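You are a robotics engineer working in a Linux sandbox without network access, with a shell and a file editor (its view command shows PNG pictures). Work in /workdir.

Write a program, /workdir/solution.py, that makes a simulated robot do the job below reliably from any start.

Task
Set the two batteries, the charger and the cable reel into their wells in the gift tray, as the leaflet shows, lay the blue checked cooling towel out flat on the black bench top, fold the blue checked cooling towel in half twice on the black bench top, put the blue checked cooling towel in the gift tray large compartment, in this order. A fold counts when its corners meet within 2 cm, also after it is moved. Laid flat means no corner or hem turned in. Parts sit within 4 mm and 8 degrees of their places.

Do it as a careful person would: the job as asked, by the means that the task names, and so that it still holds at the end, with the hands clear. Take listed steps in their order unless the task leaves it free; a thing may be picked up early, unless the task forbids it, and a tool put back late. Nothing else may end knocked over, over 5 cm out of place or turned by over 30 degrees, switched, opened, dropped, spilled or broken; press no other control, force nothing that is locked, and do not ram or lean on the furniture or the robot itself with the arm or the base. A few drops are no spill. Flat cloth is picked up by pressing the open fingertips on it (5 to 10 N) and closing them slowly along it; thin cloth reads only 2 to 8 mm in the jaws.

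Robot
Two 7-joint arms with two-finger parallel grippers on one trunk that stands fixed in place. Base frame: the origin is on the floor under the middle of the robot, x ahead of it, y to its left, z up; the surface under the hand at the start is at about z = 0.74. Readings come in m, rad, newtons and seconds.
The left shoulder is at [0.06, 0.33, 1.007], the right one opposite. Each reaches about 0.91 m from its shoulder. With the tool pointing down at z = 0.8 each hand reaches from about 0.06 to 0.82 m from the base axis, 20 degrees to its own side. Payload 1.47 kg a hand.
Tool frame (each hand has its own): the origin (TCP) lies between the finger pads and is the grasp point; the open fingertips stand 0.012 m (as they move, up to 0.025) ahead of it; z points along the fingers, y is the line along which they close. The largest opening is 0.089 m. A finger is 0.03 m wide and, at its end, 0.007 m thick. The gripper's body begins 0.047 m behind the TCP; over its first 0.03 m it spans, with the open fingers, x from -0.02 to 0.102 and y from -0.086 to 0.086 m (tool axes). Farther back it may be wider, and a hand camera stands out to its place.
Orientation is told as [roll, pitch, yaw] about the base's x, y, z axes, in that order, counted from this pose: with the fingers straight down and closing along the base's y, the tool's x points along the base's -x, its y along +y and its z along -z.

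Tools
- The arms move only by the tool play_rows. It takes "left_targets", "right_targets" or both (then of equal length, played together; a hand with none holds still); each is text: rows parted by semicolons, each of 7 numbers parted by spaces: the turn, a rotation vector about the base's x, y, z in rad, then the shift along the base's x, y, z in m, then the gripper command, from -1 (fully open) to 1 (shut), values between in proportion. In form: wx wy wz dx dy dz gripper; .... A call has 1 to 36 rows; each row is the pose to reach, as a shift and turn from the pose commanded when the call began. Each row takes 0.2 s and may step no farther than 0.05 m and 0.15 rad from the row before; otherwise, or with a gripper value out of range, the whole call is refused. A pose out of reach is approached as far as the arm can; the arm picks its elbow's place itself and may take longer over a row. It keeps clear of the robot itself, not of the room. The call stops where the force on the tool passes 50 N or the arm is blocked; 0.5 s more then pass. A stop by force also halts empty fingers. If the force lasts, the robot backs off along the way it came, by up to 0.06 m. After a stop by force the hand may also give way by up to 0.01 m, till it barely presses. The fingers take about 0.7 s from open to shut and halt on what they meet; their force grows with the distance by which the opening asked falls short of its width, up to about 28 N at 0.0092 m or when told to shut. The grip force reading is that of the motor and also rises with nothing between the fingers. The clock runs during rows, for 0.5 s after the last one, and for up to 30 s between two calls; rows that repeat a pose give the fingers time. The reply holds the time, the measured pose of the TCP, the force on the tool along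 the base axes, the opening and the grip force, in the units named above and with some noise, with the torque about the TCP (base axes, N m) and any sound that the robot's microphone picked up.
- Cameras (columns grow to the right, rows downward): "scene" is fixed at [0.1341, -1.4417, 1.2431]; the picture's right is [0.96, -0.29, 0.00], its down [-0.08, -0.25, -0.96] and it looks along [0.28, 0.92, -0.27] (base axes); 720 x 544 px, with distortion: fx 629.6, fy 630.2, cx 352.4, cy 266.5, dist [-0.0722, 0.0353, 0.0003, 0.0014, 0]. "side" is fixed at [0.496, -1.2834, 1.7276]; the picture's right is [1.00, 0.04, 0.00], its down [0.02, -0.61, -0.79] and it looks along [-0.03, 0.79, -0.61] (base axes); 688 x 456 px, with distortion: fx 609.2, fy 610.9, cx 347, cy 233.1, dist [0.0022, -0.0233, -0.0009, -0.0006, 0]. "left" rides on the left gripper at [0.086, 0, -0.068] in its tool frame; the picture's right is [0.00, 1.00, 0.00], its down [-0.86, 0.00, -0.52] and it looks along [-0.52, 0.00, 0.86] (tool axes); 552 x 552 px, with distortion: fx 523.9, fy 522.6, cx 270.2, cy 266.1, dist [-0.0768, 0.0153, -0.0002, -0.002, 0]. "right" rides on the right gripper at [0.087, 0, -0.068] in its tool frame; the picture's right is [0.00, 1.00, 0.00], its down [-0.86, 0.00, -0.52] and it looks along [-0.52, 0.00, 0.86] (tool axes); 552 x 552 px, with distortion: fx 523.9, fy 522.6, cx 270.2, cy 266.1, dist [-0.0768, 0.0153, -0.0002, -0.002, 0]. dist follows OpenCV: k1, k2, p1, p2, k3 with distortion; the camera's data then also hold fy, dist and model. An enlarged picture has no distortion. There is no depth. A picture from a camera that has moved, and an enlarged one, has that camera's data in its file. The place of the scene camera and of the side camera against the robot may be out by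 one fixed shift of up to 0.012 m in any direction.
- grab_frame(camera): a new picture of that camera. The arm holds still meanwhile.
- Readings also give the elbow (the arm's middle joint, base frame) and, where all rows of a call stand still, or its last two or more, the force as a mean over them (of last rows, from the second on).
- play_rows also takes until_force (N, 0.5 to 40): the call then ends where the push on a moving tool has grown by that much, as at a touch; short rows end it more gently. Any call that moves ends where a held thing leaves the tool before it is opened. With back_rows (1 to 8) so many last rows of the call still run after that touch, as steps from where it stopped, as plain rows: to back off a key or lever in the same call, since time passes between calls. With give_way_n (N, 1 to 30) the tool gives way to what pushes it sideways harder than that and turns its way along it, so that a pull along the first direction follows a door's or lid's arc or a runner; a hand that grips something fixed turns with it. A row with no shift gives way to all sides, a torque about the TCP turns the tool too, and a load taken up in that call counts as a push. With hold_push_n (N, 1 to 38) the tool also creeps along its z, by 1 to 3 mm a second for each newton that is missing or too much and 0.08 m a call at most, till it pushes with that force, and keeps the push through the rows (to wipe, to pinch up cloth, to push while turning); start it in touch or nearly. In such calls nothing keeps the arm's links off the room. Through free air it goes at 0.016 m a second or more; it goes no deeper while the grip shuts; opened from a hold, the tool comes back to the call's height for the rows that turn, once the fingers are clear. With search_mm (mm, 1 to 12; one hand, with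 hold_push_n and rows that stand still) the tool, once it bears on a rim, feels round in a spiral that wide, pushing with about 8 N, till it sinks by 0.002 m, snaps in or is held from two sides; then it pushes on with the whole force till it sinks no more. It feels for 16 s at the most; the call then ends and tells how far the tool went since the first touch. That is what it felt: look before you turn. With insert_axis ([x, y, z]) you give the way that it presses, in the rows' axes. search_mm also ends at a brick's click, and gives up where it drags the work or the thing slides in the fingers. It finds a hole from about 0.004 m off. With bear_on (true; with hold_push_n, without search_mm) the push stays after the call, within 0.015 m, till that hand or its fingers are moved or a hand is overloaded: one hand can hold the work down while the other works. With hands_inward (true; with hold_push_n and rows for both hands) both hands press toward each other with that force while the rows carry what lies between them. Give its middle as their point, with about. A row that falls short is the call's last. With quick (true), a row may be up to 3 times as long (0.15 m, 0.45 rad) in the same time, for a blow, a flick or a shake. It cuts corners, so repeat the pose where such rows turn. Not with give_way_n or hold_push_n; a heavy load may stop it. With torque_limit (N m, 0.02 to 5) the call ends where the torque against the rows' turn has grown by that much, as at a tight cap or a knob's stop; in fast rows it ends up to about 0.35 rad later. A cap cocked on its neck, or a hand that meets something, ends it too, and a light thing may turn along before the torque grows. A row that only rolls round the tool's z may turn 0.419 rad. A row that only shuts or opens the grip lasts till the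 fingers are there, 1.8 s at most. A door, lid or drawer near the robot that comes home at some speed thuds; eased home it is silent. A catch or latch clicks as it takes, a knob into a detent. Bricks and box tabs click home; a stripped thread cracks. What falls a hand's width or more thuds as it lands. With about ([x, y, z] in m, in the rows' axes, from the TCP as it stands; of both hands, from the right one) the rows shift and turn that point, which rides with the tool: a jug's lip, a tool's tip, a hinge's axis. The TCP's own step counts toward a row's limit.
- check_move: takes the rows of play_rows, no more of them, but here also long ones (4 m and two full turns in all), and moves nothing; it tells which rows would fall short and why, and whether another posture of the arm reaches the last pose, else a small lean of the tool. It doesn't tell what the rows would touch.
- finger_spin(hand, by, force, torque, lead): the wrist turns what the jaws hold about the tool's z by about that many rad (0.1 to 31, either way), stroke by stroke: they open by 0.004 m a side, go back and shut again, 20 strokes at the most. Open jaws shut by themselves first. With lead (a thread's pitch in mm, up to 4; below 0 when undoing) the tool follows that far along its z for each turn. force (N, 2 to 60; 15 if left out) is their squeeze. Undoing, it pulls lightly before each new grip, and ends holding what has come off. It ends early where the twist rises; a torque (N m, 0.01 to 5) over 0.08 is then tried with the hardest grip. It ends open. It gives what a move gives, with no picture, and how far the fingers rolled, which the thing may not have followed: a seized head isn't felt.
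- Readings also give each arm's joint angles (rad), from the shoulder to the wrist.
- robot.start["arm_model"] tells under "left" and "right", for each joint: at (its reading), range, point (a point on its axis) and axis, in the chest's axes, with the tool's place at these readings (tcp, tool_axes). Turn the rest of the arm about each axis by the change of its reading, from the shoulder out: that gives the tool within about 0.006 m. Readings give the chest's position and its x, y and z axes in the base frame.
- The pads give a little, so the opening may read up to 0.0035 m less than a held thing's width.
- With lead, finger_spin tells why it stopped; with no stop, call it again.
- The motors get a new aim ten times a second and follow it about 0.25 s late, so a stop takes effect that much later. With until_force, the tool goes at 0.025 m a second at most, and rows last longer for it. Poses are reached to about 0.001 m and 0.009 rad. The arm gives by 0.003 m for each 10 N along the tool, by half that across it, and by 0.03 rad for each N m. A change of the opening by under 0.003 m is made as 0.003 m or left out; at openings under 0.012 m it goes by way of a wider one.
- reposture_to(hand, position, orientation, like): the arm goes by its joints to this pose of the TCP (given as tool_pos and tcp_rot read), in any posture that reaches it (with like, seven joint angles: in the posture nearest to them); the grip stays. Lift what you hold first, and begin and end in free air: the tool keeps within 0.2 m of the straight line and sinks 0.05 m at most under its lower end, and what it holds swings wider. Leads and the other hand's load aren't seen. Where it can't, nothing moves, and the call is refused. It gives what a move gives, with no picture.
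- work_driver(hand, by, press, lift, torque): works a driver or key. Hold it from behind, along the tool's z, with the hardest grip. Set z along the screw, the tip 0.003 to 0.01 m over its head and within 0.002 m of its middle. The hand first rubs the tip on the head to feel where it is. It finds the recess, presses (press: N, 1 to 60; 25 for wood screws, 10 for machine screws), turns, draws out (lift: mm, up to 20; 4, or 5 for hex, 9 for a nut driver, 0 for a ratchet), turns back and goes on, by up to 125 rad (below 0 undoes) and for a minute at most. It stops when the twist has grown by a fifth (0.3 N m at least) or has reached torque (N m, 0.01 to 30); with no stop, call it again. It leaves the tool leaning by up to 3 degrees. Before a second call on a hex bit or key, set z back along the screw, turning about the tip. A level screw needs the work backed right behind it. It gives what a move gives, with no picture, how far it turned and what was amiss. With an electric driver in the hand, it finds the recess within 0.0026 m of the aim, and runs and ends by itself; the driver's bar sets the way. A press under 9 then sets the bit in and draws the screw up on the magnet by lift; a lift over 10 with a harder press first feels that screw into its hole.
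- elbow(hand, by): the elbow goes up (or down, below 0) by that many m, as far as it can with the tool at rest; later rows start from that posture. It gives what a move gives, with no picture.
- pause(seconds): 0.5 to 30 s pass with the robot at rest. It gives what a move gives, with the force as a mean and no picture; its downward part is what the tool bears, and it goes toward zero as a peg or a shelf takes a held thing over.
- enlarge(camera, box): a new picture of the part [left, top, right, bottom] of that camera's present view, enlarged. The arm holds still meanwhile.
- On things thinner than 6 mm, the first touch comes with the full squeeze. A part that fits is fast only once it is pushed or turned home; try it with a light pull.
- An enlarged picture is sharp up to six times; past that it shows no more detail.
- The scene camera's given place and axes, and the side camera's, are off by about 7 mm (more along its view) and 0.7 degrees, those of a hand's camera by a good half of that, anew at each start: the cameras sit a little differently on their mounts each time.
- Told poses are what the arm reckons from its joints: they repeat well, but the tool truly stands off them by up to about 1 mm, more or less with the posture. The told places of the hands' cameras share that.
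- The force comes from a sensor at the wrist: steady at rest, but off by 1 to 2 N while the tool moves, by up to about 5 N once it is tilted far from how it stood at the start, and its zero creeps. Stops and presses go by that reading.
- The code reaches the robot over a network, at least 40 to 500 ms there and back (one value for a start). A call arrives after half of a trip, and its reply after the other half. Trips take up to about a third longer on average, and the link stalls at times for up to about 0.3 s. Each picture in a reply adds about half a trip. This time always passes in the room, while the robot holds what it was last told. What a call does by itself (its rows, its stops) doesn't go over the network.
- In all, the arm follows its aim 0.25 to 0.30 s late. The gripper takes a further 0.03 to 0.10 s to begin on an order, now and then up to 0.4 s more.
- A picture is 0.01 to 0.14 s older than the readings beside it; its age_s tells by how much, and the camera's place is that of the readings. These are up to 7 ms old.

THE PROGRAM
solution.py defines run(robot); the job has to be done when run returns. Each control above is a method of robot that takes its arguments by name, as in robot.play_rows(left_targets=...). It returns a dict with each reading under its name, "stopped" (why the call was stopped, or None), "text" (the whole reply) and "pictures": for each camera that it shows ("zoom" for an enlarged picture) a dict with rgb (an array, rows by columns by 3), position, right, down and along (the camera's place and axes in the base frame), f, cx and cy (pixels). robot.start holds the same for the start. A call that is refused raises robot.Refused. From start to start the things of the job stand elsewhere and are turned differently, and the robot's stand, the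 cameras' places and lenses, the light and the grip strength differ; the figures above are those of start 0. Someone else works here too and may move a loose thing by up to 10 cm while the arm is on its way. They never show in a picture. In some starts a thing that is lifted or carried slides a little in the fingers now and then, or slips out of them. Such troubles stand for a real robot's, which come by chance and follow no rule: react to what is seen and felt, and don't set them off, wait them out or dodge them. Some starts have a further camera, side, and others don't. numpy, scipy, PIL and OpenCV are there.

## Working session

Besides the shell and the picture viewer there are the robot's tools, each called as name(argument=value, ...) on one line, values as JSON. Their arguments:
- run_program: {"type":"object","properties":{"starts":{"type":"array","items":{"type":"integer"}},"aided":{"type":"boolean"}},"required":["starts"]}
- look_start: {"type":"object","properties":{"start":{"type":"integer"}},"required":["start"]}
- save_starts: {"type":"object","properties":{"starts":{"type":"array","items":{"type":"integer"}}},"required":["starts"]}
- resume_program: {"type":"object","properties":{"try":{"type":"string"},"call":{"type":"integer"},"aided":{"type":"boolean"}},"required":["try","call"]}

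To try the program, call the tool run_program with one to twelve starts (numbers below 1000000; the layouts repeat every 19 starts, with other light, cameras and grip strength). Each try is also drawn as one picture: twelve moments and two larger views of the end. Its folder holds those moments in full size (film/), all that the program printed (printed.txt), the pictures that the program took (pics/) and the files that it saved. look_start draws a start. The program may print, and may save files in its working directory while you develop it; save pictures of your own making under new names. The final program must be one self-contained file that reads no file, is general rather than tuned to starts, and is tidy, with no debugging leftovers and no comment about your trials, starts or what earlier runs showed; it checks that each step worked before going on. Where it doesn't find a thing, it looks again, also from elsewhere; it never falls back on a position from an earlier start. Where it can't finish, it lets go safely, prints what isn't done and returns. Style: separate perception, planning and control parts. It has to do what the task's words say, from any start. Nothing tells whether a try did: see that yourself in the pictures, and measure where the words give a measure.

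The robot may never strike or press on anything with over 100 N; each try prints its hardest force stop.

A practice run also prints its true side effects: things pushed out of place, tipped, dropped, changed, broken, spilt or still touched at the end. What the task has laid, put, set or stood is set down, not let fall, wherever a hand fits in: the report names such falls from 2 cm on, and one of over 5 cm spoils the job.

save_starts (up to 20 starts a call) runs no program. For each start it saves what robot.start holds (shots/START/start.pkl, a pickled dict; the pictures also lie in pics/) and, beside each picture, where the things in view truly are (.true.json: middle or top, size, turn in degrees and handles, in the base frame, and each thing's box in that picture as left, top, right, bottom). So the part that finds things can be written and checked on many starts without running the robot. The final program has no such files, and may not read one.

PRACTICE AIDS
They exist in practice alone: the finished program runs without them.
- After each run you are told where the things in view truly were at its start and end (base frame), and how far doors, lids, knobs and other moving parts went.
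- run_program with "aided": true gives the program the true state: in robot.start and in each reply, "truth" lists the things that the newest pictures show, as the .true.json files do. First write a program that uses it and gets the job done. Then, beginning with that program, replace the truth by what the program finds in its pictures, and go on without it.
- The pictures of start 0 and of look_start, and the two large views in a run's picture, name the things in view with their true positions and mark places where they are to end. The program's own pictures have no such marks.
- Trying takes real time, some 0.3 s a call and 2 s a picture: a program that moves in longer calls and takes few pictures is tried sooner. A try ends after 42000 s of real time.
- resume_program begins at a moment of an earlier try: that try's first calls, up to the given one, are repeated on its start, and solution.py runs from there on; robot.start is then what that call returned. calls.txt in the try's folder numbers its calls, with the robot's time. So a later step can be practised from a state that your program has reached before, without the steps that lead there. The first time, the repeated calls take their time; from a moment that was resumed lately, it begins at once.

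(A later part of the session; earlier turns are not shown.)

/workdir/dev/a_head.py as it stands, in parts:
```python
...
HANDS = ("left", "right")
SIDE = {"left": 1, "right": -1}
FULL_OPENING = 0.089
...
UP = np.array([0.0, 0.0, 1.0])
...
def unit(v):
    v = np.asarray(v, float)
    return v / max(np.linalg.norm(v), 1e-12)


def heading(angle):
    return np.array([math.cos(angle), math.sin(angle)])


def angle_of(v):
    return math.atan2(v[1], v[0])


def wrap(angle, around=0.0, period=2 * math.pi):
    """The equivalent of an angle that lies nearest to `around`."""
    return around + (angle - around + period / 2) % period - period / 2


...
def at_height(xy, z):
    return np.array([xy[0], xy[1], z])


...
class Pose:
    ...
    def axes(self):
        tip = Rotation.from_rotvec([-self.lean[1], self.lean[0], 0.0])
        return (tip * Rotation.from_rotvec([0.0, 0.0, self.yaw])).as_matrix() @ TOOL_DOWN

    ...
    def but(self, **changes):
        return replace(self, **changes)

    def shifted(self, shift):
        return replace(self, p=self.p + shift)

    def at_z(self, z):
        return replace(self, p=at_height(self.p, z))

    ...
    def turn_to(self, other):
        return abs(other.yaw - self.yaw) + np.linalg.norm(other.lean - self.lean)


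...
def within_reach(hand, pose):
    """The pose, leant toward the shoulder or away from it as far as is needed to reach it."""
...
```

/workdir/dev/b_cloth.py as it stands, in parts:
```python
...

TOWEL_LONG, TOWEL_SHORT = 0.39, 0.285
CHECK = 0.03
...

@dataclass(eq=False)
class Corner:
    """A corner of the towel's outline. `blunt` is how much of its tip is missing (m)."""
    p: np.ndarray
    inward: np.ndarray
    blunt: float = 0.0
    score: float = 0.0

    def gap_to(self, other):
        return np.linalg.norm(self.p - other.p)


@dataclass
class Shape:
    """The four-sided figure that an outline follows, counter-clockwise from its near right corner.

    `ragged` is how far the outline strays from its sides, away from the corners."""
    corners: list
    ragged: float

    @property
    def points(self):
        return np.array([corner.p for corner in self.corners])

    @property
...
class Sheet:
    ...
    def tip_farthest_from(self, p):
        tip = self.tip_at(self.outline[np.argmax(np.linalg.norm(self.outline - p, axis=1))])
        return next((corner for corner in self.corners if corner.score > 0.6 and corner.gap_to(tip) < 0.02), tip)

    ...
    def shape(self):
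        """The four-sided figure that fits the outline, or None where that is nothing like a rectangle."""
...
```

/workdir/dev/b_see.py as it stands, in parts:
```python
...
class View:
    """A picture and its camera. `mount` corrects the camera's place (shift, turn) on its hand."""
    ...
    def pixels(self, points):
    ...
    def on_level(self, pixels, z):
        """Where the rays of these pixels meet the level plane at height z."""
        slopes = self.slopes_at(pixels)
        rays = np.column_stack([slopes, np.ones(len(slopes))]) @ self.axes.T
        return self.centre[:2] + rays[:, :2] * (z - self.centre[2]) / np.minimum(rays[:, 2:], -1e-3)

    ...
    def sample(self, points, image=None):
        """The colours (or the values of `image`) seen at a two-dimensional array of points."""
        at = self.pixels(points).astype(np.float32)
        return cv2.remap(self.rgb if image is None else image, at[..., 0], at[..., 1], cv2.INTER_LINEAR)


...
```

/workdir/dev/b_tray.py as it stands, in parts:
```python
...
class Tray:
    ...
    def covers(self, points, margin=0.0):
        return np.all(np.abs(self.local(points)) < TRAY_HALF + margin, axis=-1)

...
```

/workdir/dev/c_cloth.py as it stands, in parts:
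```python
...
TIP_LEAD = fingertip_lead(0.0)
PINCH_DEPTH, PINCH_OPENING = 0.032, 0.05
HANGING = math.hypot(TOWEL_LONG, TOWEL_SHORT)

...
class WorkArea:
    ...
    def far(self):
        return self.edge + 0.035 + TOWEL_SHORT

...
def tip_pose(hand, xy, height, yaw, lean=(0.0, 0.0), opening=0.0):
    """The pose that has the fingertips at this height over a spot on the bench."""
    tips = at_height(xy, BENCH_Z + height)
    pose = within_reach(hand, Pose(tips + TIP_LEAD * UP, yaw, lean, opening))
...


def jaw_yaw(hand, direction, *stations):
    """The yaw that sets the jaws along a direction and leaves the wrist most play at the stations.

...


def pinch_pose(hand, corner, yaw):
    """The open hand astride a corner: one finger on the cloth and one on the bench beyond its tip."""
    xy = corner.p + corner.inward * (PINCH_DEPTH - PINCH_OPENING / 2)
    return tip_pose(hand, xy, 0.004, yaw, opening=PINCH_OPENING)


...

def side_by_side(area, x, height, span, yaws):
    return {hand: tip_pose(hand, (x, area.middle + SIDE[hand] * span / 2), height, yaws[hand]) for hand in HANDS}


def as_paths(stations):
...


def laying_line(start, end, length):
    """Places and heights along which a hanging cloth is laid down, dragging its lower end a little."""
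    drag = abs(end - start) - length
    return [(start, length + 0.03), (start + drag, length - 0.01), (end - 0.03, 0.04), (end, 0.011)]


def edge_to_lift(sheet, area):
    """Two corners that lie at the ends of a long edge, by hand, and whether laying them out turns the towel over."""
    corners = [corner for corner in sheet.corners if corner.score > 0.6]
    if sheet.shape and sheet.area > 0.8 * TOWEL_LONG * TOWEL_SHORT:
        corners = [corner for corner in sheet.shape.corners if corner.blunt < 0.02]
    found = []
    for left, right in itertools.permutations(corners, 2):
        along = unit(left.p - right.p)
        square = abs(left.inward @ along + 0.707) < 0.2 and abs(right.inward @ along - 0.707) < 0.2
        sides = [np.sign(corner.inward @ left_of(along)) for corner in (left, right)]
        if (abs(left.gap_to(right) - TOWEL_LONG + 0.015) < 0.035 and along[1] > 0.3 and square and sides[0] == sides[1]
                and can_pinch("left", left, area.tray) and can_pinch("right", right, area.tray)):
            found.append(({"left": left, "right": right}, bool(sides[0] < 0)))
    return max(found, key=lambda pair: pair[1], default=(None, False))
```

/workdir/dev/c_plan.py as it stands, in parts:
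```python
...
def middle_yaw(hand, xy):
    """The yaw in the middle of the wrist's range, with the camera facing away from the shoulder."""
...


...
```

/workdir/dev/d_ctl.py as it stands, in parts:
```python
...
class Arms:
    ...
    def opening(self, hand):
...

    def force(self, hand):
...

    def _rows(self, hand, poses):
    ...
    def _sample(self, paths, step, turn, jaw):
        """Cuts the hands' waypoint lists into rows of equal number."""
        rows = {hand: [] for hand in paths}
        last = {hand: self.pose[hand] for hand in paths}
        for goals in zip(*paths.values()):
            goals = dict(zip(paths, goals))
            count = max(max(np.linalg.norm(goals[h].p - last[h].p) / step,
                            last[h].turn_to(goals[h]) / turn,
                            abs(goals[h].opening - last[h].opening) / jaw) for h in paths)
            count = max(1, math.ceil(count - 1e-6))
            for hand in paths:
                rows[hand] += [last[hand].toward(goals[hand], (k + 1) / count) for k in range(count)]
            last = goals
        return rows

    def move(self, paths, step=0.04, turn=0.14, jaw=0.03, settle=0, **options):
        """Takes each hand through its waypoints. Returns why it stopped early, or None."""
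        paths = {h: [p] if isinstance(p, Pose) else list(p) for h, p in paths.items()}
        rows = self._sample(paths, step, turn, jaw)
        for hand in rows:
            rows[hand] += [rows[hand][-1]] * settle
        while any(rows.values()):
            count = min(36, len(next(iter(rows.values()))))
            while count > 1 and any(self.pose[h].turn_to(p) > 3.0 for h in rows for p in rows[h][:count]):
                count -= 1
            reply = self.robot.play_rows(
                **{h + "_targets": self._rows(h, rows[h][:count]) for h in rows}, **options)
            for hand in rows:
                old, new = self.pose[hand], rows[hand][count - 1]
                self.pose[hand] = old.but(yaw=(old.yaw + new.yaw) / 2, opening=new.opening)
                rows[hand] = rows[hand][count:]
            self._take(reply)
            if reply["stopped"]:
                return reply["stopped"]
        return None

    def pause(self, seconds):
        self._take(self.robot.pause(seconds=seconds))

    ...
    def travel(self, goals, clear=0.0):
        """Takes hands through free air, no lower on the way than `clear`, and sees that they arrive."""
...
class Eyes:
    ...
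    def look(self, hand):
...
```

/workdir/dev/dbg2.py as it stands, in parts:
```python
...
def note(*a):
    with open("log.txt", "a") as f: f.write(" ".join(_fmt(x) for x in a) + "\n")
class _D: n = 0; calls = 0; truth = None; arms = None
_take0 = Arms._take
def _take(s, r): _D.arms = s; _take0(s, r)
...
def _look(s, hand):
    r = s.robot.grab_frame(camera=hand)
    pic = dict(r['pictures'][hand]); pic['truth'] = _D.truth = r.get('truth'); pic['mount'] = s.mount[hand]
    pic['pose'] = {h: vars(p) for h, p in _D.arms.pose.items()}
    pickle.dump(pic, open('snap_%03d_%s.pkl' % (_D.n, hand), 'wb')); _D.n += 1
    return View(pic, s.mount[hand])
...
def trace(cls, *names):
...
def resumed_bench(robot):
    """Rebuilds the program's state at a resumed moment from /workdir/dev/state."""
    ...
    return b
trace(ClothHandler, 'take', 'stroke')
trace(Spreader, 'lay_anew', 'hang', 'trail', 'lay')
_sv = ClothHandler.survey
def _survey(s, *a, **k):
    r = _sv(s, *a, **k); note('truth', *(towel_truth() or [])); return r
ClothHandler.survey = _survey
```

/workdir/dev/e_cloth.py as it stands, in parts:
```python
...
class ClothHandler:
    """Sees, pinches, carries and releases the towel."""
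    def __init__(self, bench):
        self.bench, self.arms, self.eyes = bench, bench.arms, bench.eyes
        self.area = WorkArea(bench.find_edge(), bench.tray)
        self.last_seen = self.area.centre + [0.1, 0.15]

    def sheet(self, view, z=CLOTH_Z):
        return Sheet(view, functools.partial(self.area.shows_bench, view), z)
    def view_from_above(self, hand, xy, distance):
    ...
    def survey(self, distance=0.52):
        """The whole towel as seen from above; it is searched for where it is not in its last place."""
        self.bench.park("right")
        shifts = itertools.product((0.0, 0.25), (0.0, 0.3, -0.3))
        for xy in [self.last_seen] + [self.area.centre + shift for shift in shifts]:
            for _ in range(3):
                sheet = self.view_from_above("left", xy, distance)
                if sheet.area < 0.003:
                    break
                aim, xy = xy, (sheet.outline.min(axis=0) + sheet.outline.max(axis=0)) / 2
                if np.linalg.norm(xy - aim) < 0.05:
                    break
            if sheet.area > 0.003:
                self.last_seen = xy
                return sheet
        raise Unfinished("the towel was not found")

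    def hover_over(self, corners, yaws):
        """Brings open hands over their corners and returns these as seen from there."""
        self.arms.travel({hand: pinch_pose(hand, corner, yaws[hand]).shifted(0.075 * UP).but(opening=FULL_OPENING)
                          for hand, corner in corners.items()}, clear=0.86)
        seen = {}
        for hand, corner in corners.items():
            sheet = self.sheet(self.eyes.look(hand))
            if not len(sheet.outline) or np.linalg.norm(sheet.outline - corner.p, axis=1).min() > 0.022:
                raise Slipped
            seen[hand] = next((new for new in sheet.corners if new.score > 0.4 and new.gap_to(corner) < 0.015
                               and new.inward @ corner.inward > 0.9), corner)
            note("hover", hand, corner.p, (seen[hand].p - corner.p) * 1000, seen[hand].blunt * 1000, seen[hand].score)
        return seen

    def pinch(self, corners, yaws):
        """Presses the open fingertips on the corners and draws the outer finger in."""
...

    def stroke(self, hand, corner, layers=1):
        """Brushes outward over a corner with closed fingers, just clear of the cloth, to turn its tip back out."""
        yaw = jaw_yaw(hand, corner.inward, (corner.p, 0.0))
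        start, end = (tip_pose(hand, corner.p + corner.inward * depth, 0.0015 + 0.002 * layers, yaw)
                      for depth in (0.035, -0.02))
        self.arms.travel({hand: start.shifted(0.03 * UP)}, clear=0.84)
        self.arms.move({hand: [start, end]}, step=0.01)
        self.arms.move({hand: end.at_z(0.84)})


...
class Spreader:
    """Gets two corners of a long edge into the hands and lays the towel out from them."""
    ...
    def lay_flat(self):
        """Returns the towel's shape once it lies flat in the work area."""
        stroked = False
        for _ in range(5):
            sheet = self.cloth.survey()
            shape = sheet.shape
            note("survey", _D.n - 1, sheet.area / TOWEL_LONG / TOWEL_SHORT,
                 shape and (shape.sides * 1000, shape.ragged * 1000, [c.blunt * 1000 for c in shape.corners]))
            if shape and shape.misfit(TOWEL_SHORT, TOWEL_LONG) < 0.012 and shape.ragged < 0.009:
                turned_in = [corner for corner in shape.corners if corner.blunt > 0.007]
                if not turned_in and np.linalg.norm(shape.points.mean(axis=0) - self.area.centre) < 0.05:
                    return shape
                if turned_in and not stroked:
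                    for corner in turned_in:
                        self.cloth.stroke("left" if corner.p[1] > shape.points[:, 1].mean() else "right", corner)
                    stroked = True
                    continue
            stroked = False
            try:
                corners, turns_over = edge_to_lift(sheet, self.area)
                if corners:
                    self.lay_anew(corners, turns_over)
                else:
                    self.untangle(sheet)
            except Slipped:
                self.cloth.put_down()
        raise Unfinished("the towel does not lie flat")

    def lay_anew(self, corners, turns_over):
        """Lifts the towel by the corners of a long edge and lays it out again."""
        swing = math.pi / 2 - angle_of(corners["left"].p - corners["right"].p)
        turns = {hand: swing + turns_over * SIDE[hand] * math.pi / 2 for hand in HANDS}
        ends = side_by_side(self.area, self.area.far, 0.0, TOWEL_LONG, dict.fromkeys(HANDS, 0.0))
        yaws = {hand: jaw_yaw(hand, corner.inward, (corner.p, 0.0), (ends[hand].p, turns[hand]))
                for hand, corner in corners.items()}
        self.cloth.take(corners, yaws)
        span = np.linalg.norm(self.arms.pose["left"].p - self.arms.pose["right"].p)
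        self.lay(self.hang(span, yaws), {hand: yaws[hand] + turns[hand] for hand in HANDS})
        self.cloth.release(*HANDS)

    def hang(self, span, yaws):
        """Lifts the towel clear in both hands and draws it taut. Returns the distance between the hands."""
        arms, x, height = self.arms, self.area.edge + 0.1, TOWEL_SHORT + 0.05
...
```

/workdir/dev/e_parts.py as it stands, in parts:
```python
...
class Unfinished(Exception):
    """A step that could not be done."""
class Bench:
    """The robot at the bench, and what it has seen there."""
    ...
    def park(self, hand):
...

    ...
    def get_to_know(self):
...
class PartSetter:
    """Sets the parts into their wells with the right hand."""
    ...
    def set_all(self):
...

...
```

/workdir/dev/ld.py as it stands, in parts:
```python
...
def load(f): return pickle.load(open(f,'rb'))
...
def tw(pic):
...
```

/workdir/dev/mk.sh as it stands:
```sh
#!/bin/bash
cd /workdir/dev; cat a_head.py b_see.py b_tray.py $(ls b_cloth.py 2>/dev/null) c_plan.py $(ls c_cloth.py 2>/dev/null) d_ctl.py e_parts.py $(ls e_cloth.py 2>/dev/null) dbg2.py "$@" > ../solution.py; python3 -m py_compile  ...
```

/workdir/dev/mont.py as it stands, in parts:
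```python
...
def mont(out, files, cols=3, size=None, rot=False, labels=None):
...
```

View /workdir/v/a.jpg

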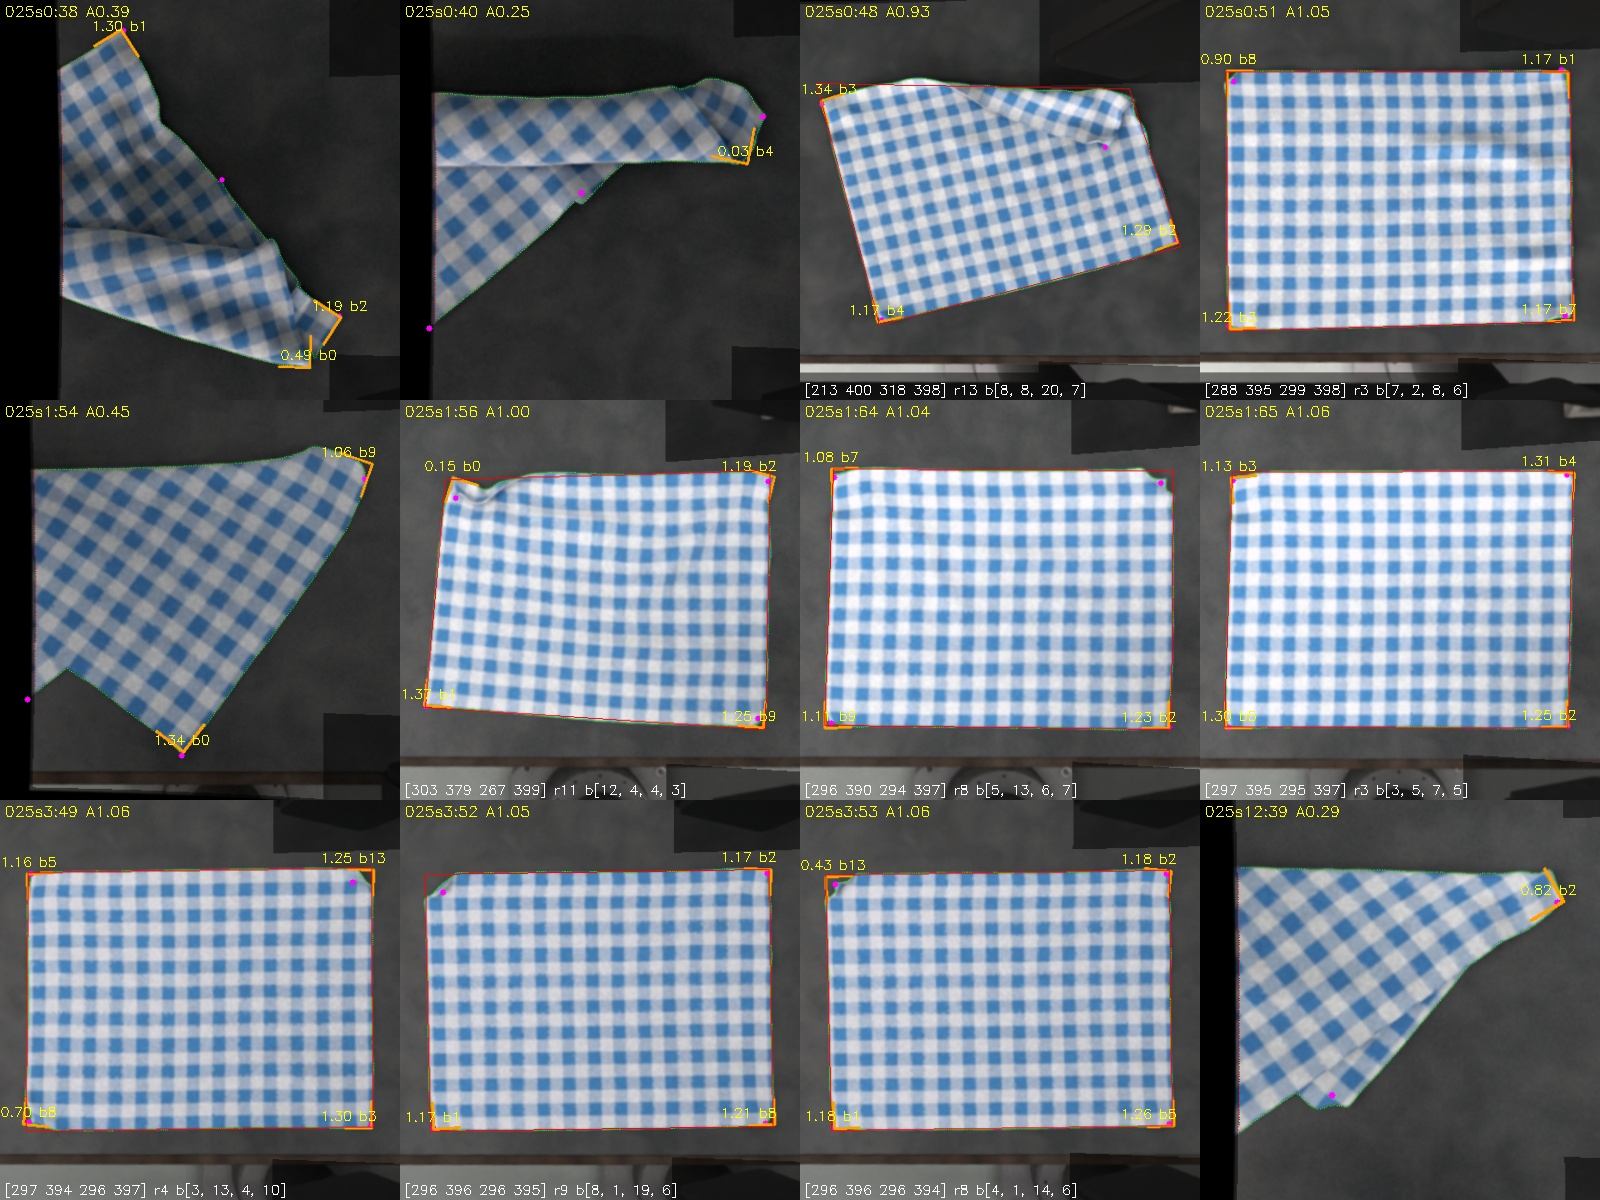

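```bash
cd /workdir/dev; grep -h "force on the tool" ../runs/025_start*/log.txt | cut -c150-; cat > x4.py <<'EOF'
def run(robot):
    b = resumed_bench(robot); a = b.arms
    note(a.reading['left_joint angles'], a.pose['left'].p, a.pose['left'].yaw, a.force('left'), a.opening('left'))
    h = 'left'; inward = a.pose[h].axes[:, 1] * np.sign(a.pose[h].axes[0, 1]); note(inward)
    r = robot.play_rows(left_targets=a._rows(h, a._sample({h: [a.pose[h].shifted(inward * a.opening(h) / 2).but(opening=0.)]}, .04, .14, .007)[h]), hold_push_n=7)
    note(r['text'])
EOF
./mk.sh x4.py
```

```text
he measured one 397.300 [0.322 0.251 0.766]
he measured one 506.900 [0.38  0.354 0.767] [0.376 0.012 0.766]
```

resume_program(try="025_start0", call=213, aided=true)

```text
start 0: the program ran to its end; ended at 398 s after 1 calls; force stops 1, the hardest at 84 N; side effects: gt towel is still touched; picture: runs/026_start0/film.png
truly, at the start (base frame, m): gift battery middle [0.278, 0.015, 0.749], turned 154.0 degrees; gift battery middle [0.258, -0.27, 0.749], turned -28.0 degrees; charger middle [0.265, -0.406, 0.751], turned -78.0 degrees; cable reel middle [0.434, -0.031, 0.749], turned -34.0 degrees; blue checked cooling towel middle [0.558, 0.331, 0.759], its own corners [[0.511, 0.412, 0.741], [0.466, 0.367, 0.741], [0.682, 0.285, 0.746], [0.694, 0.401, 0.741]], 30% lying open; black bench top top [0.57, 0.03, 0.74], turned 90.0 degrees; gift tray large compartment top [0.46, -0.241, 0.744], turned -90.0 degrees; gift tray middle [0.46, -0.29, 0.755], turned -90.0 degrees; leaflet middle [0.734, -0.309, 0.873], turned -87.0 degrees
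truly, at the end (base frame, m): gift battery middle [0.365, -0.388, 0.754], turned 0.0 degrees; gift battery middle [0.408, -0.39, 0.754], turned 0.0 degrees; charger middle [0.468, -0.389, 0.755], turned -90.0 degrees; cable reel middle [0.539, -0.389, 0.753], turned -34.0 degrees; blue checked cooling towel middle [0.441, 0.19, 0.75], its own corners [[0.398, 0.115, 0.741], [0.466, -0.033, 0.749], [0.323, 0.256, 0.752], [0.471, 0.413, 0.741]], 38% lying open; black bench top top [0.57, 0.03, 0.74], turned 90.0 degrees; gift tray large compartment top [0.46, -0.241, 0.744], turned -90.0 degrees; gift tray middle [0.46, -0.29, 0.755], turned -90.0 degrees; leaflet middle [0.734, -0.309, 0.873], turned -87.0 degrees
```

```bash
cd /workdir/runs; cat 026_start0/log.txt | cut -c1-400 | grep -v right_
```

```text
(0.253 -0.244 0.070 3.025 0.054 0.356 -1.435) [0.298 0.254 0.764] 1.437 [0.21 0.03 1.76] 0.050
[ 0.991 -0.133  0.003]
clock: 397.4
left_tool_pos: [0.3226, 0.2506, 0.7664]
left_tcp_rot: [-0.003, 0.003, 1.435]
left_force: [0.6, -0.7, 2.4]
left_wrist_torque: [0.06, 0.03, -0.02]
left_opening: 0.002
left_grip_force: 19.3
left_joint angles: [0.239, -0.171, 0.063, 2.944, 0.037, 0.365, -1.44]
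left_elbow: [0.0612, 0.326, 1.3049]
left joints allow a turn about the tool's z of: [1.745, -4.887]
chest position: [0.0001, 0.0, 1.007]
chest axes: [[1.0, 0.0, 0.0], [0.0, 1.0, 0.0], [0.0, 0.0, 1.0]]
stops so far: 1, the hardest at 84 N
stopped in row 8 (left hand): the force on the tool passed its limit at 84 N (the readings are from after the stop); the commanded pose is now the measured one
```

```bash
cd /workdir/dev; cat >> dbg2.py <<'EOF'
def zoom(a, h, box=(176, 270, 376, 470)):
    r = a.robot.enlarge(camera=h, box=list(box))
    pic = dict(r['pictures']['zoom']); pic['truth'] = _D.truth = r.get('truth')
    pickle.dump(pic, open('snap_%03d_z%s.pkl' % (_D.n, h[0]), 'wb')); _D.n += 1
EOF
cat > x4.py <<'EOF'
def run(robot):
    b = resumed_bench(robot); a = b.arms
    h = 'left'; inward = a.pose[h].axes[:, 1] * np.sign(a.pose[h].axes[0, 1])
    zoom(a, h, (126, 230, 426, 530))
    for o in (0.025, 0.013, 0.007, 0.0):
        r = a.move({h: a.pose[h].shifted(inward * (a.opening(h) - o) / 2).but(opening=o)}, jaw=0.007, hold_push_n=7)
        note(o, a.opening(h), a.force(h), a.pose[h].p[2] * 1000); zoom(a, h, (126, 230, 426, 530))
    a.move({h: a.pose[h].shifted(0.03 * UP)}); zoom(a, h, (126, 230, 426, 530))
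EOF
./mk.sh x4.py
```

```text
(no output)
```

resume_program(try="025_start0", call=213, aided=true)

```text
start 0: the program ran to its end; ended at 403 s after 11 calls; force stops 0; side effects: gt towel is still touched; picture: runs/027_start0/film.png
truly, at the start (base frame, m): gift battery middle [0.278, 0.015, 0.749], turned 154.0 degrees; gift battery middle [0.258, -0.27, 0.749], turned -28.0 degrees; charger middle [0.265, -0.406, 0.751], turned -78.0 degrees; cable reel middle [0.434, -0.031, 0.749], turned -34.0 degrees; blue checked cooling towel middle [0.558, 0.331, 0.759], its own corners [[0.511, 0.412, 0.741], [0.466, 0.367, 0.741], [0.682, 0.285, 0.746], [0.694, 0.401, 0.741]], 30% lying open; black bench top top [0.57, 0.03, 0.74], turned 90.0 degrees; gift tray large compartment top [0.46, -0.241, 0.744], turned -90.0 degrees; gift tray middle [0.46, -0.29, 0.755], turned -90.0 degrees; leaflet middle [0.734, -0.309, 0.873], turned -87.0 degrees
truly, at the end (base frame, m): gift battery middle [0.365, -0.388, 0.754], turned 0.0 degrees; gift battery middle [0.408, -0.39, 0.754], turned 0.0 degrees; charger middle [0.468, -0.389, 0.755], turned -90.0 degrees; cable reel middle [0.539, -0.389, 0.753], turned -34.0 degrees; blue checked cooling towel middle [0.44, 0.19, 0.751], its own corners [[0.397, 0.115, 0.741], [0.466, -0.033, 0.749], [0.323, 0.257, 0.779], [0.47, 0.414, 0.741]], 38% lying open; black bench top top [0.57, 0.03, 0.74], turned 90.0 degrees; gift tray large compartment top [0.46, -0.241, 0.744], turned -90.0 degrees; gift tray middle [0.46, -0.29, 0.755], turned -90.0 degrees; leaflet middle [0.734, -0.309, 0.873], turned -87.0 degrees
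```

```bash
cd /workdir/dev; cat ../runs/027_start0/log.txt | cut -c1-200; python3 ld.py 6 250 '../runs/027_start0/snap*'
```

```text
0.025 0.025 [1.  0.4 7.7] 765.800
0.013 0.012 [-0.4 -0.1  7.1] 766.100
0.007 0.007 [-1.7  0.4  8.1] 766.200
0.000 0.002 [ 0.5 -0.2  1.9] 766.500
```

View /workdir/v/a.jpg

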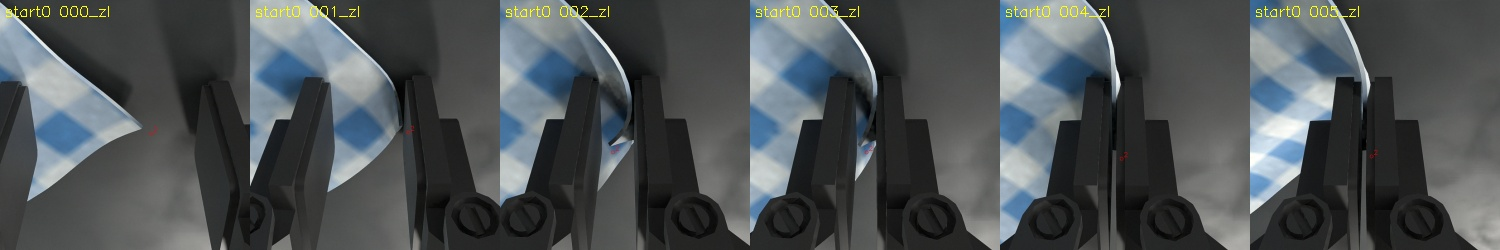

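```bash
cd /workdir/dev; cat > t11.py <<'EOF'
from env import *
ims=[];lab=[]
for a in sys.argv[3:]:
    run,nums=a.split(':'); r,s=run.split('s')
    for n in nums.split(','):
        n,*k=n.split('/')
        p=load(glob.glob('/workdir/runs/%s_start%s/snap_%03d_*.pkl'%(r,s,int(n)))[0]); v=View(p,p.get('mount',np.zeros(6)))
        cs=np.array(tw(p)['own_corners']); mid=v.on_level(v.middle,.741)[0]
        for c in ([cs[int(j)] for j in k[0]] if k else [cs[np.argmin(np.linalg.norm(cs[:,:2]-mid,axis=1))]]):
            g=(np.arange(300)-149.5)*.0003; X,Y=np.meshgrid(c[0]-g,c[1]-g,indexing='ij')
            im=np.clip(v.sample(np.dstack([X,Y,X*0+.741]))[...,::-1]*1.1,0,255).astype(np.uint8).copy()
            q=v.on_level(v.pixels(c),.741)[0]; cv2.circle(im,(int(150-(q[1]-c[1])/.0003),int(150-(q[0]-c[0])/.0003)),3,(255,0,255),-1)
            ims.append(im); lab.append('%s:%s z%.0f'%(run,n,c[2]*1000-741))
mont('/workdir/v/a.jpg',ims,int(sys.argv[1]),int(sys.argv[2]),labels=lab)
EOF
python3 t11.py 6 250 025s3:49/0123,50,51,53/3 025s1:64/13,65/0123,66 025s0:51/13,52,53; grep -E "STOP|try_to" ../runs/025_start1/log.txt | cut -c1-110 | head -14
```

```text
< try_to_set snap 24 t 120 real 96 True
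< try_to_set snap 27 t 147 real 118 True
< try_to_set snap 32 t 188 real 155 False
< try_to_set snap 37 t 225 real 190 False
< try_to_set snap 42 t 261 real 226 False
< try_to_set snap 45 t 285 real 247 True
< try_to_set snap 48 t 316 real 272 True
STOP stopped in row 1 (left hand): the held thing left the tool; the commanded pose is now the measured one 44
STOP stopped in row 13 (right hand): the held thing left the tool; the commanded pose is now the measured one 
```

View /workdir/v/a.jpg

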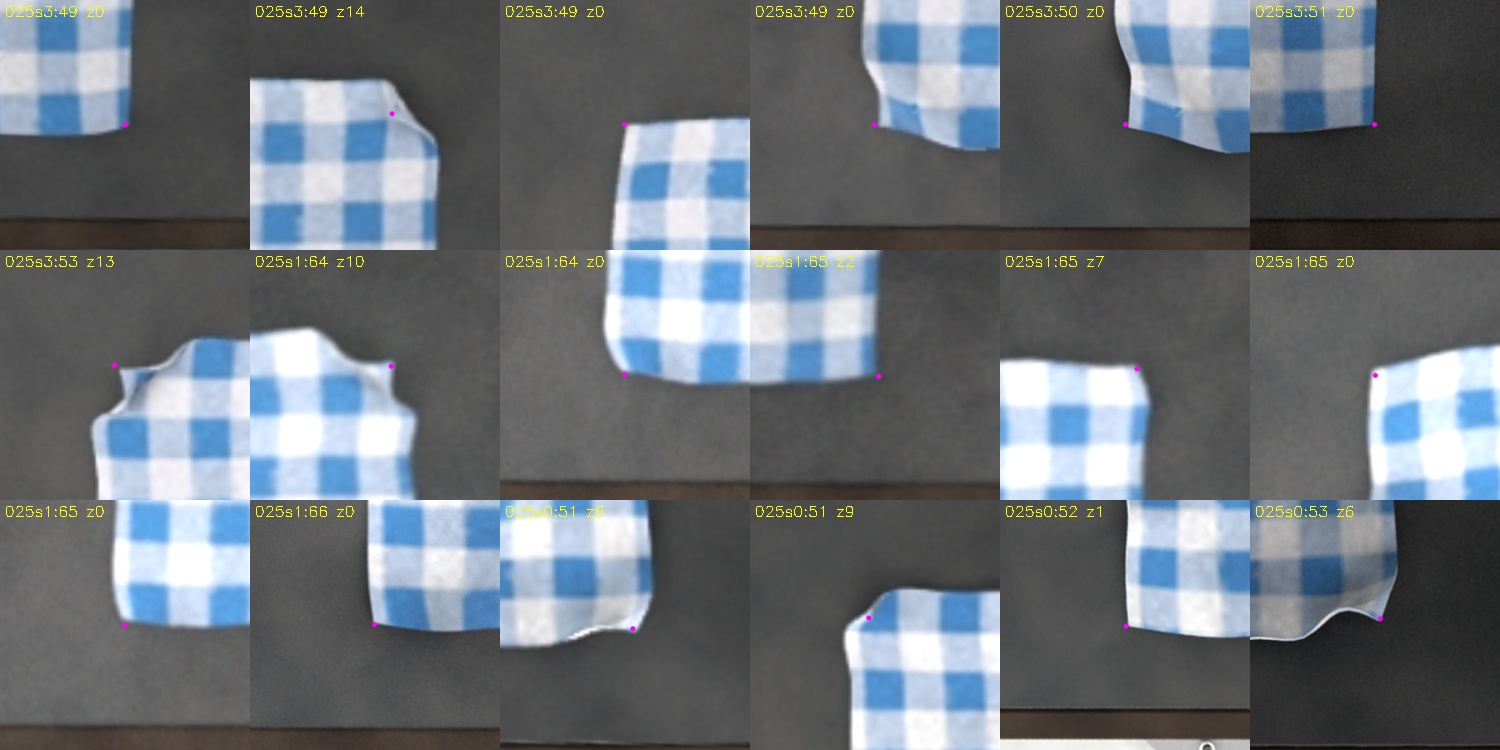

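```bash
cd /workdir/dev
sed -n '/try_to_set snap 27/,/try_to_set snap 45/p' ../runs/025_start1/log.txt | cut -c1-120 | head -22
python3 - <<'EOF'
s=open('d_ctl.py').read()
a=s.index('        rows = self._sample(paths, step, turn, jaw)\n        for hand in rows:')
b=s.index('    def pause(')
s=s[:a]+'''        for hand in paths:
            paths[hand] += paths[hand][-1:] * settle
        for _ in range(8):
            rows = self._sample(paths, step, turn, jaw)
            count = min(36, *map(len, rows.values()))
            while count > 1 and any(self.pose[h].turn_to(p) > 3.0 for h in rows for p in rows[h][:count]):
                count -= 1
            reply = self.robot.play_rows(
                **{h + "_targets": self._rows(h, rows[h][:count]) for h in rows}, **options)
            for hand in rows:
                old, new = self.pose[hand], rows[hand][count - 1]
                self.pose[hand] = old.but(yaw=(old.yaw + new.yaw) / 2, opening=new.opening)
            self._take(reply)
            paths = {hand: rows[hand][count:] for hand in rows}
            if reply["stopped"] or not any(paths.values()):
                break
        return reply["stopped"]

'''+s[b:]
open('d_ctl.py','w').write(s)

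s=open('b_cloth.py').read()
s=s.replace('TOWEL_LONG, TOWEL_SHORT = 0.39, 0.285','TOWEL_LONG, TOWEL_SHORT = 0.395, 0.295')
open('b_cloth.py','w').write(s)

s=open('c_cloth.py').read()
s=s.replace('''PINCH_DEPTH, PINCH_OPENING = 0.032, 0.05
''','')
s=s.replace('self.edge + 0.035 + TOWEL_SHORT','self.edge + 0.03 + TOWEL_SHORT')
a=s.index('def pinch_pose'); b=s.index('def side_by_side')
s=s[:a]+'''@dataclass
class Pinch:
    """A way to pick up cloth: the jaws' angle to the inward direction, their opening and how far in their middle is."""
    angle: float
    opening: float
    depth: float

    def yaw(self, hand, corner, *later):
        return jaw_yaw(hand, heading(angle_of(corner.inward) + self.angle), (corner.p, 0.0), *later)

    def pose(self, hand, corner, yaw):
        return tip_pose(hand, corner.p + corner.inward * self.depth, 0.004, yaw, opening=self.opening)


PLEAT = Pinch(math.pi / 2, 0.05, 0.028)  # both fingers on the cloth: leaves little trace
LOOP = Pinch(0.0, 0.05, 0.007)  # one finger beyond the tip: lets the cloth turn over


def can_pinch(hand, corner, tray):
    pose = PLEAT.pose(hand, corner, PLEAT.yaw(hand, corner))
    return np.linalg.norm(pose.lean) < 0.1 and not tray.covers(pose.p, 0.04)


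'''+s[b:]
s=s.replace('''def side_by_side(area, x, height, span, yaws):
    return {hand: tip_pose(hand, (x, area.middle + SIDE[hand] * span / 2), height, yaws[hand]) for hand in HANDS}
''','''def side_by_side(xy, height, span, yaws):
    return {hand: tip_pose(hand, (xy[0], xy[1] + SIDE[hand] * span / 2), height, yaws[hand]) for hand in HANDS}
''')
s=s.replace('''    drag = abs(end - start) - length
    return [(start, length + 0.03), (start + drag, length - 0.01), (end - 0.03, 0.04), (end, 0.011)]''','''    way = unit(end - start)
    return [(start, length + 0.03), (end - way * length, length - 0.01), (end - way * 0.03, 0.04), (end, 0.006)]''')
a=s.index('def edge_to_lift')
s=s[:a]+'''def edge_to_lift(sheet, area):
    """The two corners at the ends of the far long edge, by hand, if they are to be seen."""
    corners = [corner for corner in sheet.corners if corner.score > 0.6]
    if sheet.shape and sheet.area > 0.8 * TOWEL_LONG * TOWEL_SHORT:
        corners += [corner for corner in sheet.shape.corners if corner.blunt < 0.02]
    for left, right in itertools.permutations(corners, 2):
        across = angle_of(left.p - right.p)
        if (abs(left.gap_to(right) - TOWEL_LONG + 0.02) < 0.04 and math.sin(across) > 0.3
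                and left.inward @ heading(across + 2.36) > 0.9 and right.inward @ heading(across + 0.79) > 0.9
                and can_pinch("left", left, area.tray) and can_pinch("right", right, area.tray)):
            return {"left": left, "right": right}
    return None
'''
open('c_cloth.py','w').write(s)

s=open('e_cloth.py').read()
a=s.index('    def hover_over'); b=s.index('    def stroke(')
s=s[:a]+'''    def hover_over(self, pinch, corners, yaws):
        """Brings open hands over their corners and returns these as seen from there."""
        self.arms.travel({hand: pinch.pose(hand, corner, yaws[hand]).shifted(0.075 * UP).but(opening=FULL_OPENING)
                          for hand, corner in corners.items()}, clear=0.86)
        seen = {}
        for hand, corner in corners.items():
            sheet = self.sheet(self.eyes.look(hand))
            if not len(sheet.outline) or np.linalg.norm(sheet.outline - corner.p, axis=1).min() > 0.022:
                raise Slipped
            seen[hand] = next((new for new in sheet.corners if new.score > 0.4 and new.gap_to(corner) < 0.015
                               and new.inward @ corner.inward > 0.9), corner)
            note("hover", hand, _D.n - 1, corner.p, (seen[hand].p - corner.p) * 1000, seen[hand].blunt * 1000, seen[hand].score)
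        return seen

    def take(self, pinch, corners, later=None):
        """Picks up corners. `later` may name, by hand, a spot where it will go and its turn by then."""
        arms = self.arms
        yaws = {hand: pinch.yaw(hand, corner, *([later[hand]] if later else [])) for hand, corner in corners.items()}
        corners = self.hover_over(pinch, corners, yaws)
        poses = {hand: pinch.pose(hand, corner, yaws[hand]) for hand, corner in corners.items()}
        arms.move({hand: [pose.shifted(0.02 * UP), pose] for hand, pose in poses.items()}, step=0.02)
        arms.move({hand: arms.pose[hand] for hand in corners}, settle=1, hold_push_n=7)
        draw = math.cos(pinch.angle) * (pinch.opening - 0.01) / 2  # keeps an inner finger where it is
        arms.move({hand: arms.pose[hand].shifted(at_height(corner.inward * draw, 0.0)).but(opening=0.01)
                   for hand, corner in corners.items()}, jaw=0.007, hold_push_n=7)
        arms.move({hand: arms.pose[hand].shifted(0.002 * UP) for hand in corners})
        arms.move({hand: arms.pose[hand].but(opening=0.0) for hand in corners})
        note("pinched", *[arms.opening(hand) * 1000 for hand in corners])
        self.carry({hand: arms.pose[hand].shifted(0.03 * UP) for hand in corners})
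        self.facing.update({hand: yaws[hand] - angle_of(corner.inward) for hand, corner in corners.items()})
        return corners

    def yaw_for(self, hand, inward):
        """The yaw at which the cloth leaves the hand in the given direction."""
        return wrap(inward + self.facing[hand], middle_yaw(hand, self.area.centre))

    def holds(self, hand):
        return self.arms.pose[hand].opening == 0 and self.arms.opening(hand) > 0.0004

    def carry(self, paths, step=0.03, **options):
        """Moves hands that hold the towel, and sees that they still do."""
        stopped = self.arms.move(paths, step=step, **options)
        if stopped or not all(map(self.holds, paths)):
            note("slipped", *[self.arms.opening(hand) * 1000 for hand in paths])
            raise Slipped

    def release(self, *hands, opening=0.05):
        arms = self.arms
        arms.move({hand: arms.pose[hand].but(opening=opening) for hand in hands}, jaw=0.012)
        arms.move({hand: arms.pose[hand].at_z(max(arms.pose[hand].p[2], 0.85)) for hand in hands})

    def put_down(self):
        """Lays whatever the hands still hold down in the work area and lets it go."""
        arms, area = self.arms, self.area
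        holding = list(filter(self.holds, HANDS))
        for hand in set(HANDS) - set(holding[:1]):
            self.release(hand)
            self.bench.park(hand)
        for hand in holding[:1]:
            now = arms.pose[hand]
            line = laying_line(area.centre - [0.06, 0.0], area.centre + [0.14, 0.0], 0.2)
            stations = [(now.p[:2], HANGING), (line[0][0], HANGING), *line]
            arms.move({hand: [tip_pose(hand, xy, max(height, 0.03), now.yaw) for xy, height in stations]}, step=0.03)
            self.release(hand)
            self.last_seen = area.centre

'''+s[b:]
s=s.replace('''        self.last_seen = self.area.centre + [0.1, 0.15]
''','''        self.last_seen = self.area.centre + [0.1, 0.15]
        self.facing = {}
''')
a=s.index('            stroked = False\n            try:')
s=s[:a]+'''            stroked = False
            try:
                corners = edge_to_lift(sheet, self.area)
                if corners:
                    self.cloth.take(PLEAT, corners)
                    self.lay_out()
                else:
                    self.untangle(sheet)
            except Slipped:
                self.cloth.put_down()
        raise Unfinished("the towel does not lie flat")

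    def draw_taut(self, xy, slant):
        """Lifts the towel clear in both hands and draws them apart. Returns their distance and their yaws."""
        arms, cloth, height = self.arms, self.cloth, TOWEL_SHORT + 0.05
        span = min(np.linalg.norm(arms.pose["left"].p - arms.pose["right"].p) - 0.015, 0.4)
        yaws = {hand: cloth.yaw_for(hand, -SIDE[hand] * (math.pi / 2 + slant)) for hand in HANDS}
        inward = at_height(unit((arms.pose["left"].p - arms.pose["right"].p)[:2]) * 0.01, 0.0)
        cloth.carry({hand: within_reach(hand, arms.pose[hand].at_z(0.92).shifted(-SIDE[hand] * inward)) for hand in HANDS})
        cloth.carry(side_by_side(xy, height, span - 0.02, yaws), settle=2)
        slack = arms.force("right")[1] - arms.force("left")[1]
        while span < HANGING:
            cloth.carry(side_by_side(xy, height, span, yaws), settle=2)
            note("  span", span, arms.force("right")[1] - arms.force("left")[1] - slack)
            if arms.force("right")[1] - arms.force("left")[1] - slack > 1.0:
                break
            span += 0.008
        return span - 0.008, yaws

    def lay_out(self):
        """Lays the towel down from the corners in both hands. False, with both held, if they are no neighbours."""
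        area, cloth = self.area, self.cloth
        span, yaws = self.draw_taut((area.edge + 0.1, area.middle), math.pi / 4)
        if span > 0.39:
            return False
        line = laying_line(np.array([area.edge - 0.015, area.middle]), np.array([area.far - 0.02, area.middle]), 0.275)
        cloth.carry(as_paths([side_by_side(xy, height, span, yaws) for xy, height in line]))
        cloth.release(*HANDS)
        cloth.last_seen = area.centre
        return True

    def lay_triangle(self):
        """Lays the towel down folded along the diagonal that the hands hold, which shows its other two corners."""
        area, y = self.area, max(self.area.right + 0.29, 0.05)
        span, yaws = self.draw_taut((area.edge + 0.2, y), 0.0)
        line = laying_line(np.array([area.edge + 0.31, y]), np.array([area.edge + 0.04, y]), 0.23)
        self.cloth.carry(as_paths([side_by_side(xy, max(height, 0.012), span, yaws) for xy, height in line]))

    def untangle(self, sheet):
        """Hangs the towel from one corner, which shows another. With no corner to be seen, any tip will do."""
        cloth, area = self.cloth, self.area
        corner = next((c for c in sheet.corners if c.score > 1.0 and can_pinch("left", c, area.tray)), None)
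        middle = sheet.outline.mean(axis=0)
        tips = sorted(sheet.outline[::10], key=lambda p: -np.linalg.norm(p - middle))
        first = corner or next(tip for tip in map(sheet.tip_at, tips) if can_pinch("left", tip, area.tray))
        cloth.take(PLEAT, {"left": first})
        self.trail()
        if corner:
            self.take_second_corner()
        else:
            cloth.release("left")

    def trail(self):
        """Hangs the towel from the left hand and lays it down lengthwise, its far end toward the right hand."""
        now, area, yaw = self.arms.pose["left"], self.area, self.cloth.yaw_for("left", -math.pi / 2)
        start = np.array([area.edge + 0.2, max(area.right + 0.08, -0.12)])
        line = laying_line(start, start + [0.0, HANGING + 0.02], HANGING - 0.03)
        self.cloth.carry({"left": [tip_pose("left", now.p[:2], 0.2, now.yaw), tip_pose("left", (start[0], now.p[1]), 0.45, yaw)]
                          + [tip_pose("left", xy, max(height, 0.02), yaw) for xy, height in line]})
        self.cloth.last_seen = start + [0.0, HANGING / 2]

    def take_second_corner(self):
        """With one corner in the left hand, the right takes corners until the two hold a long edge."""
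        cloth, arms = self.cloth, self.arms
        for _ in range(2):
            held = arms.pose["left"].p[:2]
            sheet = cloth.view_from_above("right", (self.area.edge + 0.19, held[1] - 0.32), 0.46)
            if not len(sheet.outline):
                raise Slipped
            note("second", _D.n - 1, [(c.score, np.linalg.norm(c.p - held)) for c in sheet.corners if c.score > 0.3])
            neighbours = [c for c in sheet.corners if c.score > 0.8 and 0.31 < np.linalg.norm(c.p - held) < 0.385
                          and c.inward @ unit(held - c.p) > 0.3 and can_pinch("right", c, self.area.tray)]
            cloth.take(PLEAT, {"right": neighbours[0] if neighbours else sheet.tip_farthest_from(held)})
            if neighbours and self.lay_out():
                return
            self.lay_triangle()
            cloth.release("right")
        cloth.release("left")
'''
s=s.replace('for _ in range(5):\n            sheet = self.cloth.survey()','for _ in range(3):\n            sheet = self.cloth.survey()')
open('e_cloth.py','w').write(s)
s=open('dbg2.py').read()
s=s.replace("trace(Spreader, 'lay_anew', 'hang', 'trail', 'lay')","trace(Spreader, 'lay_out', 'lay_triangle', 'trail')").replace("trace(ClothHandler, 'take', 'stroke')","trace(ClothHandler, 'stroke')")
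s=s.replace("    pic['pose'] =","    if _D.area: pic['area'] = (_D.area.edge, _D.area.tray.centre, _D.area.tray.yaw)\n    pic['pose'] =").replace("arms = None","arms = None; area = None")
s=s.replace("def _survey(s, *a, **k):\n","def _survey(s, *a, **k):\n    _D.area = s.area\n")
open('dbg2.py','w').write(s)
EOF
cat > x3.py <<'EOF'
def run(robot):
    b = Bench(robot)
    try:
        b.get_to_know()
        PartSetter(b).set_all()
        pickle.dump((b.tray.centre, b.tray.yaw, b.eyes.mount), open('state.pkl', 'wb'))
        c = ClothHandler(b); note('edge', c.area.edge, c.area.middle)
        Spreader(c).lay_flat()
    except Unfinished as e:
        note(e); c.survey()
EOF
./mk.sh x3.py
```

```text
< try_to_set snap 27 t 147 real 118 True
held cha 29 [ 0.1  1.1 -0.2] 1 o 0.036 tray [ 0.2 -0.3] 0.245
lowered 3.827 [-0.7  0.4 -0.5]
held cha 30 [ 0.4  0.9 -0.1] 1 o 0.036 tray [ 0.1 -0.3] 0.224
lowered 5.027 [-0.1  0.   0.1]
held cha 31 [-0.2  0.2 -0.2] 1 o 0.036 tray [0.3 0. ] 0.237
lowered 5.327 [0.  0.2 0. ]
< try_to_set snap 32 t 188 real 155 False
held cha 34 [0.  0.8 0.3] 0 o 0.036 tray [-0.   0.2] 0.245
lowered 5.727 [-0.3  0.4  0. ]
held cha 35 [-0.5  1.1  0.2] 0 o 0.036 tray [-0.9 -0.2] 0.240
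lowered 4.127 [-0.3  0.7 -0.7]
held cha 36 [-0.4  0.7  0.1] 0 o 0.036 tray [ 1.  -0.3] 0.258
lowered 5.527 [0.2 0.1 0. ]
< try_to_set snap 37 t 225 real 190 False
held cha 39 [-0.3  1.3  0.1] 0 o 0.036 tray [-0.8  0.2] 0.261
lowered 5.027 [-0.2  0.3  0. ]
held cha 40 [ 0.3  0.5 -0.6] 1 o 0.036 tray [ 0.5 -0.2] 0.232
lowered 4.027 [-0.4  0.2 -0.1]
held cha 41 [-0.1  2.3 -0.5] 1 o 0.036 tray [0.4 0.2] 0.244
lowered 6.227 [0.  0.  0.2]
< try_to_set snap 42 t 261 real 226 False
```

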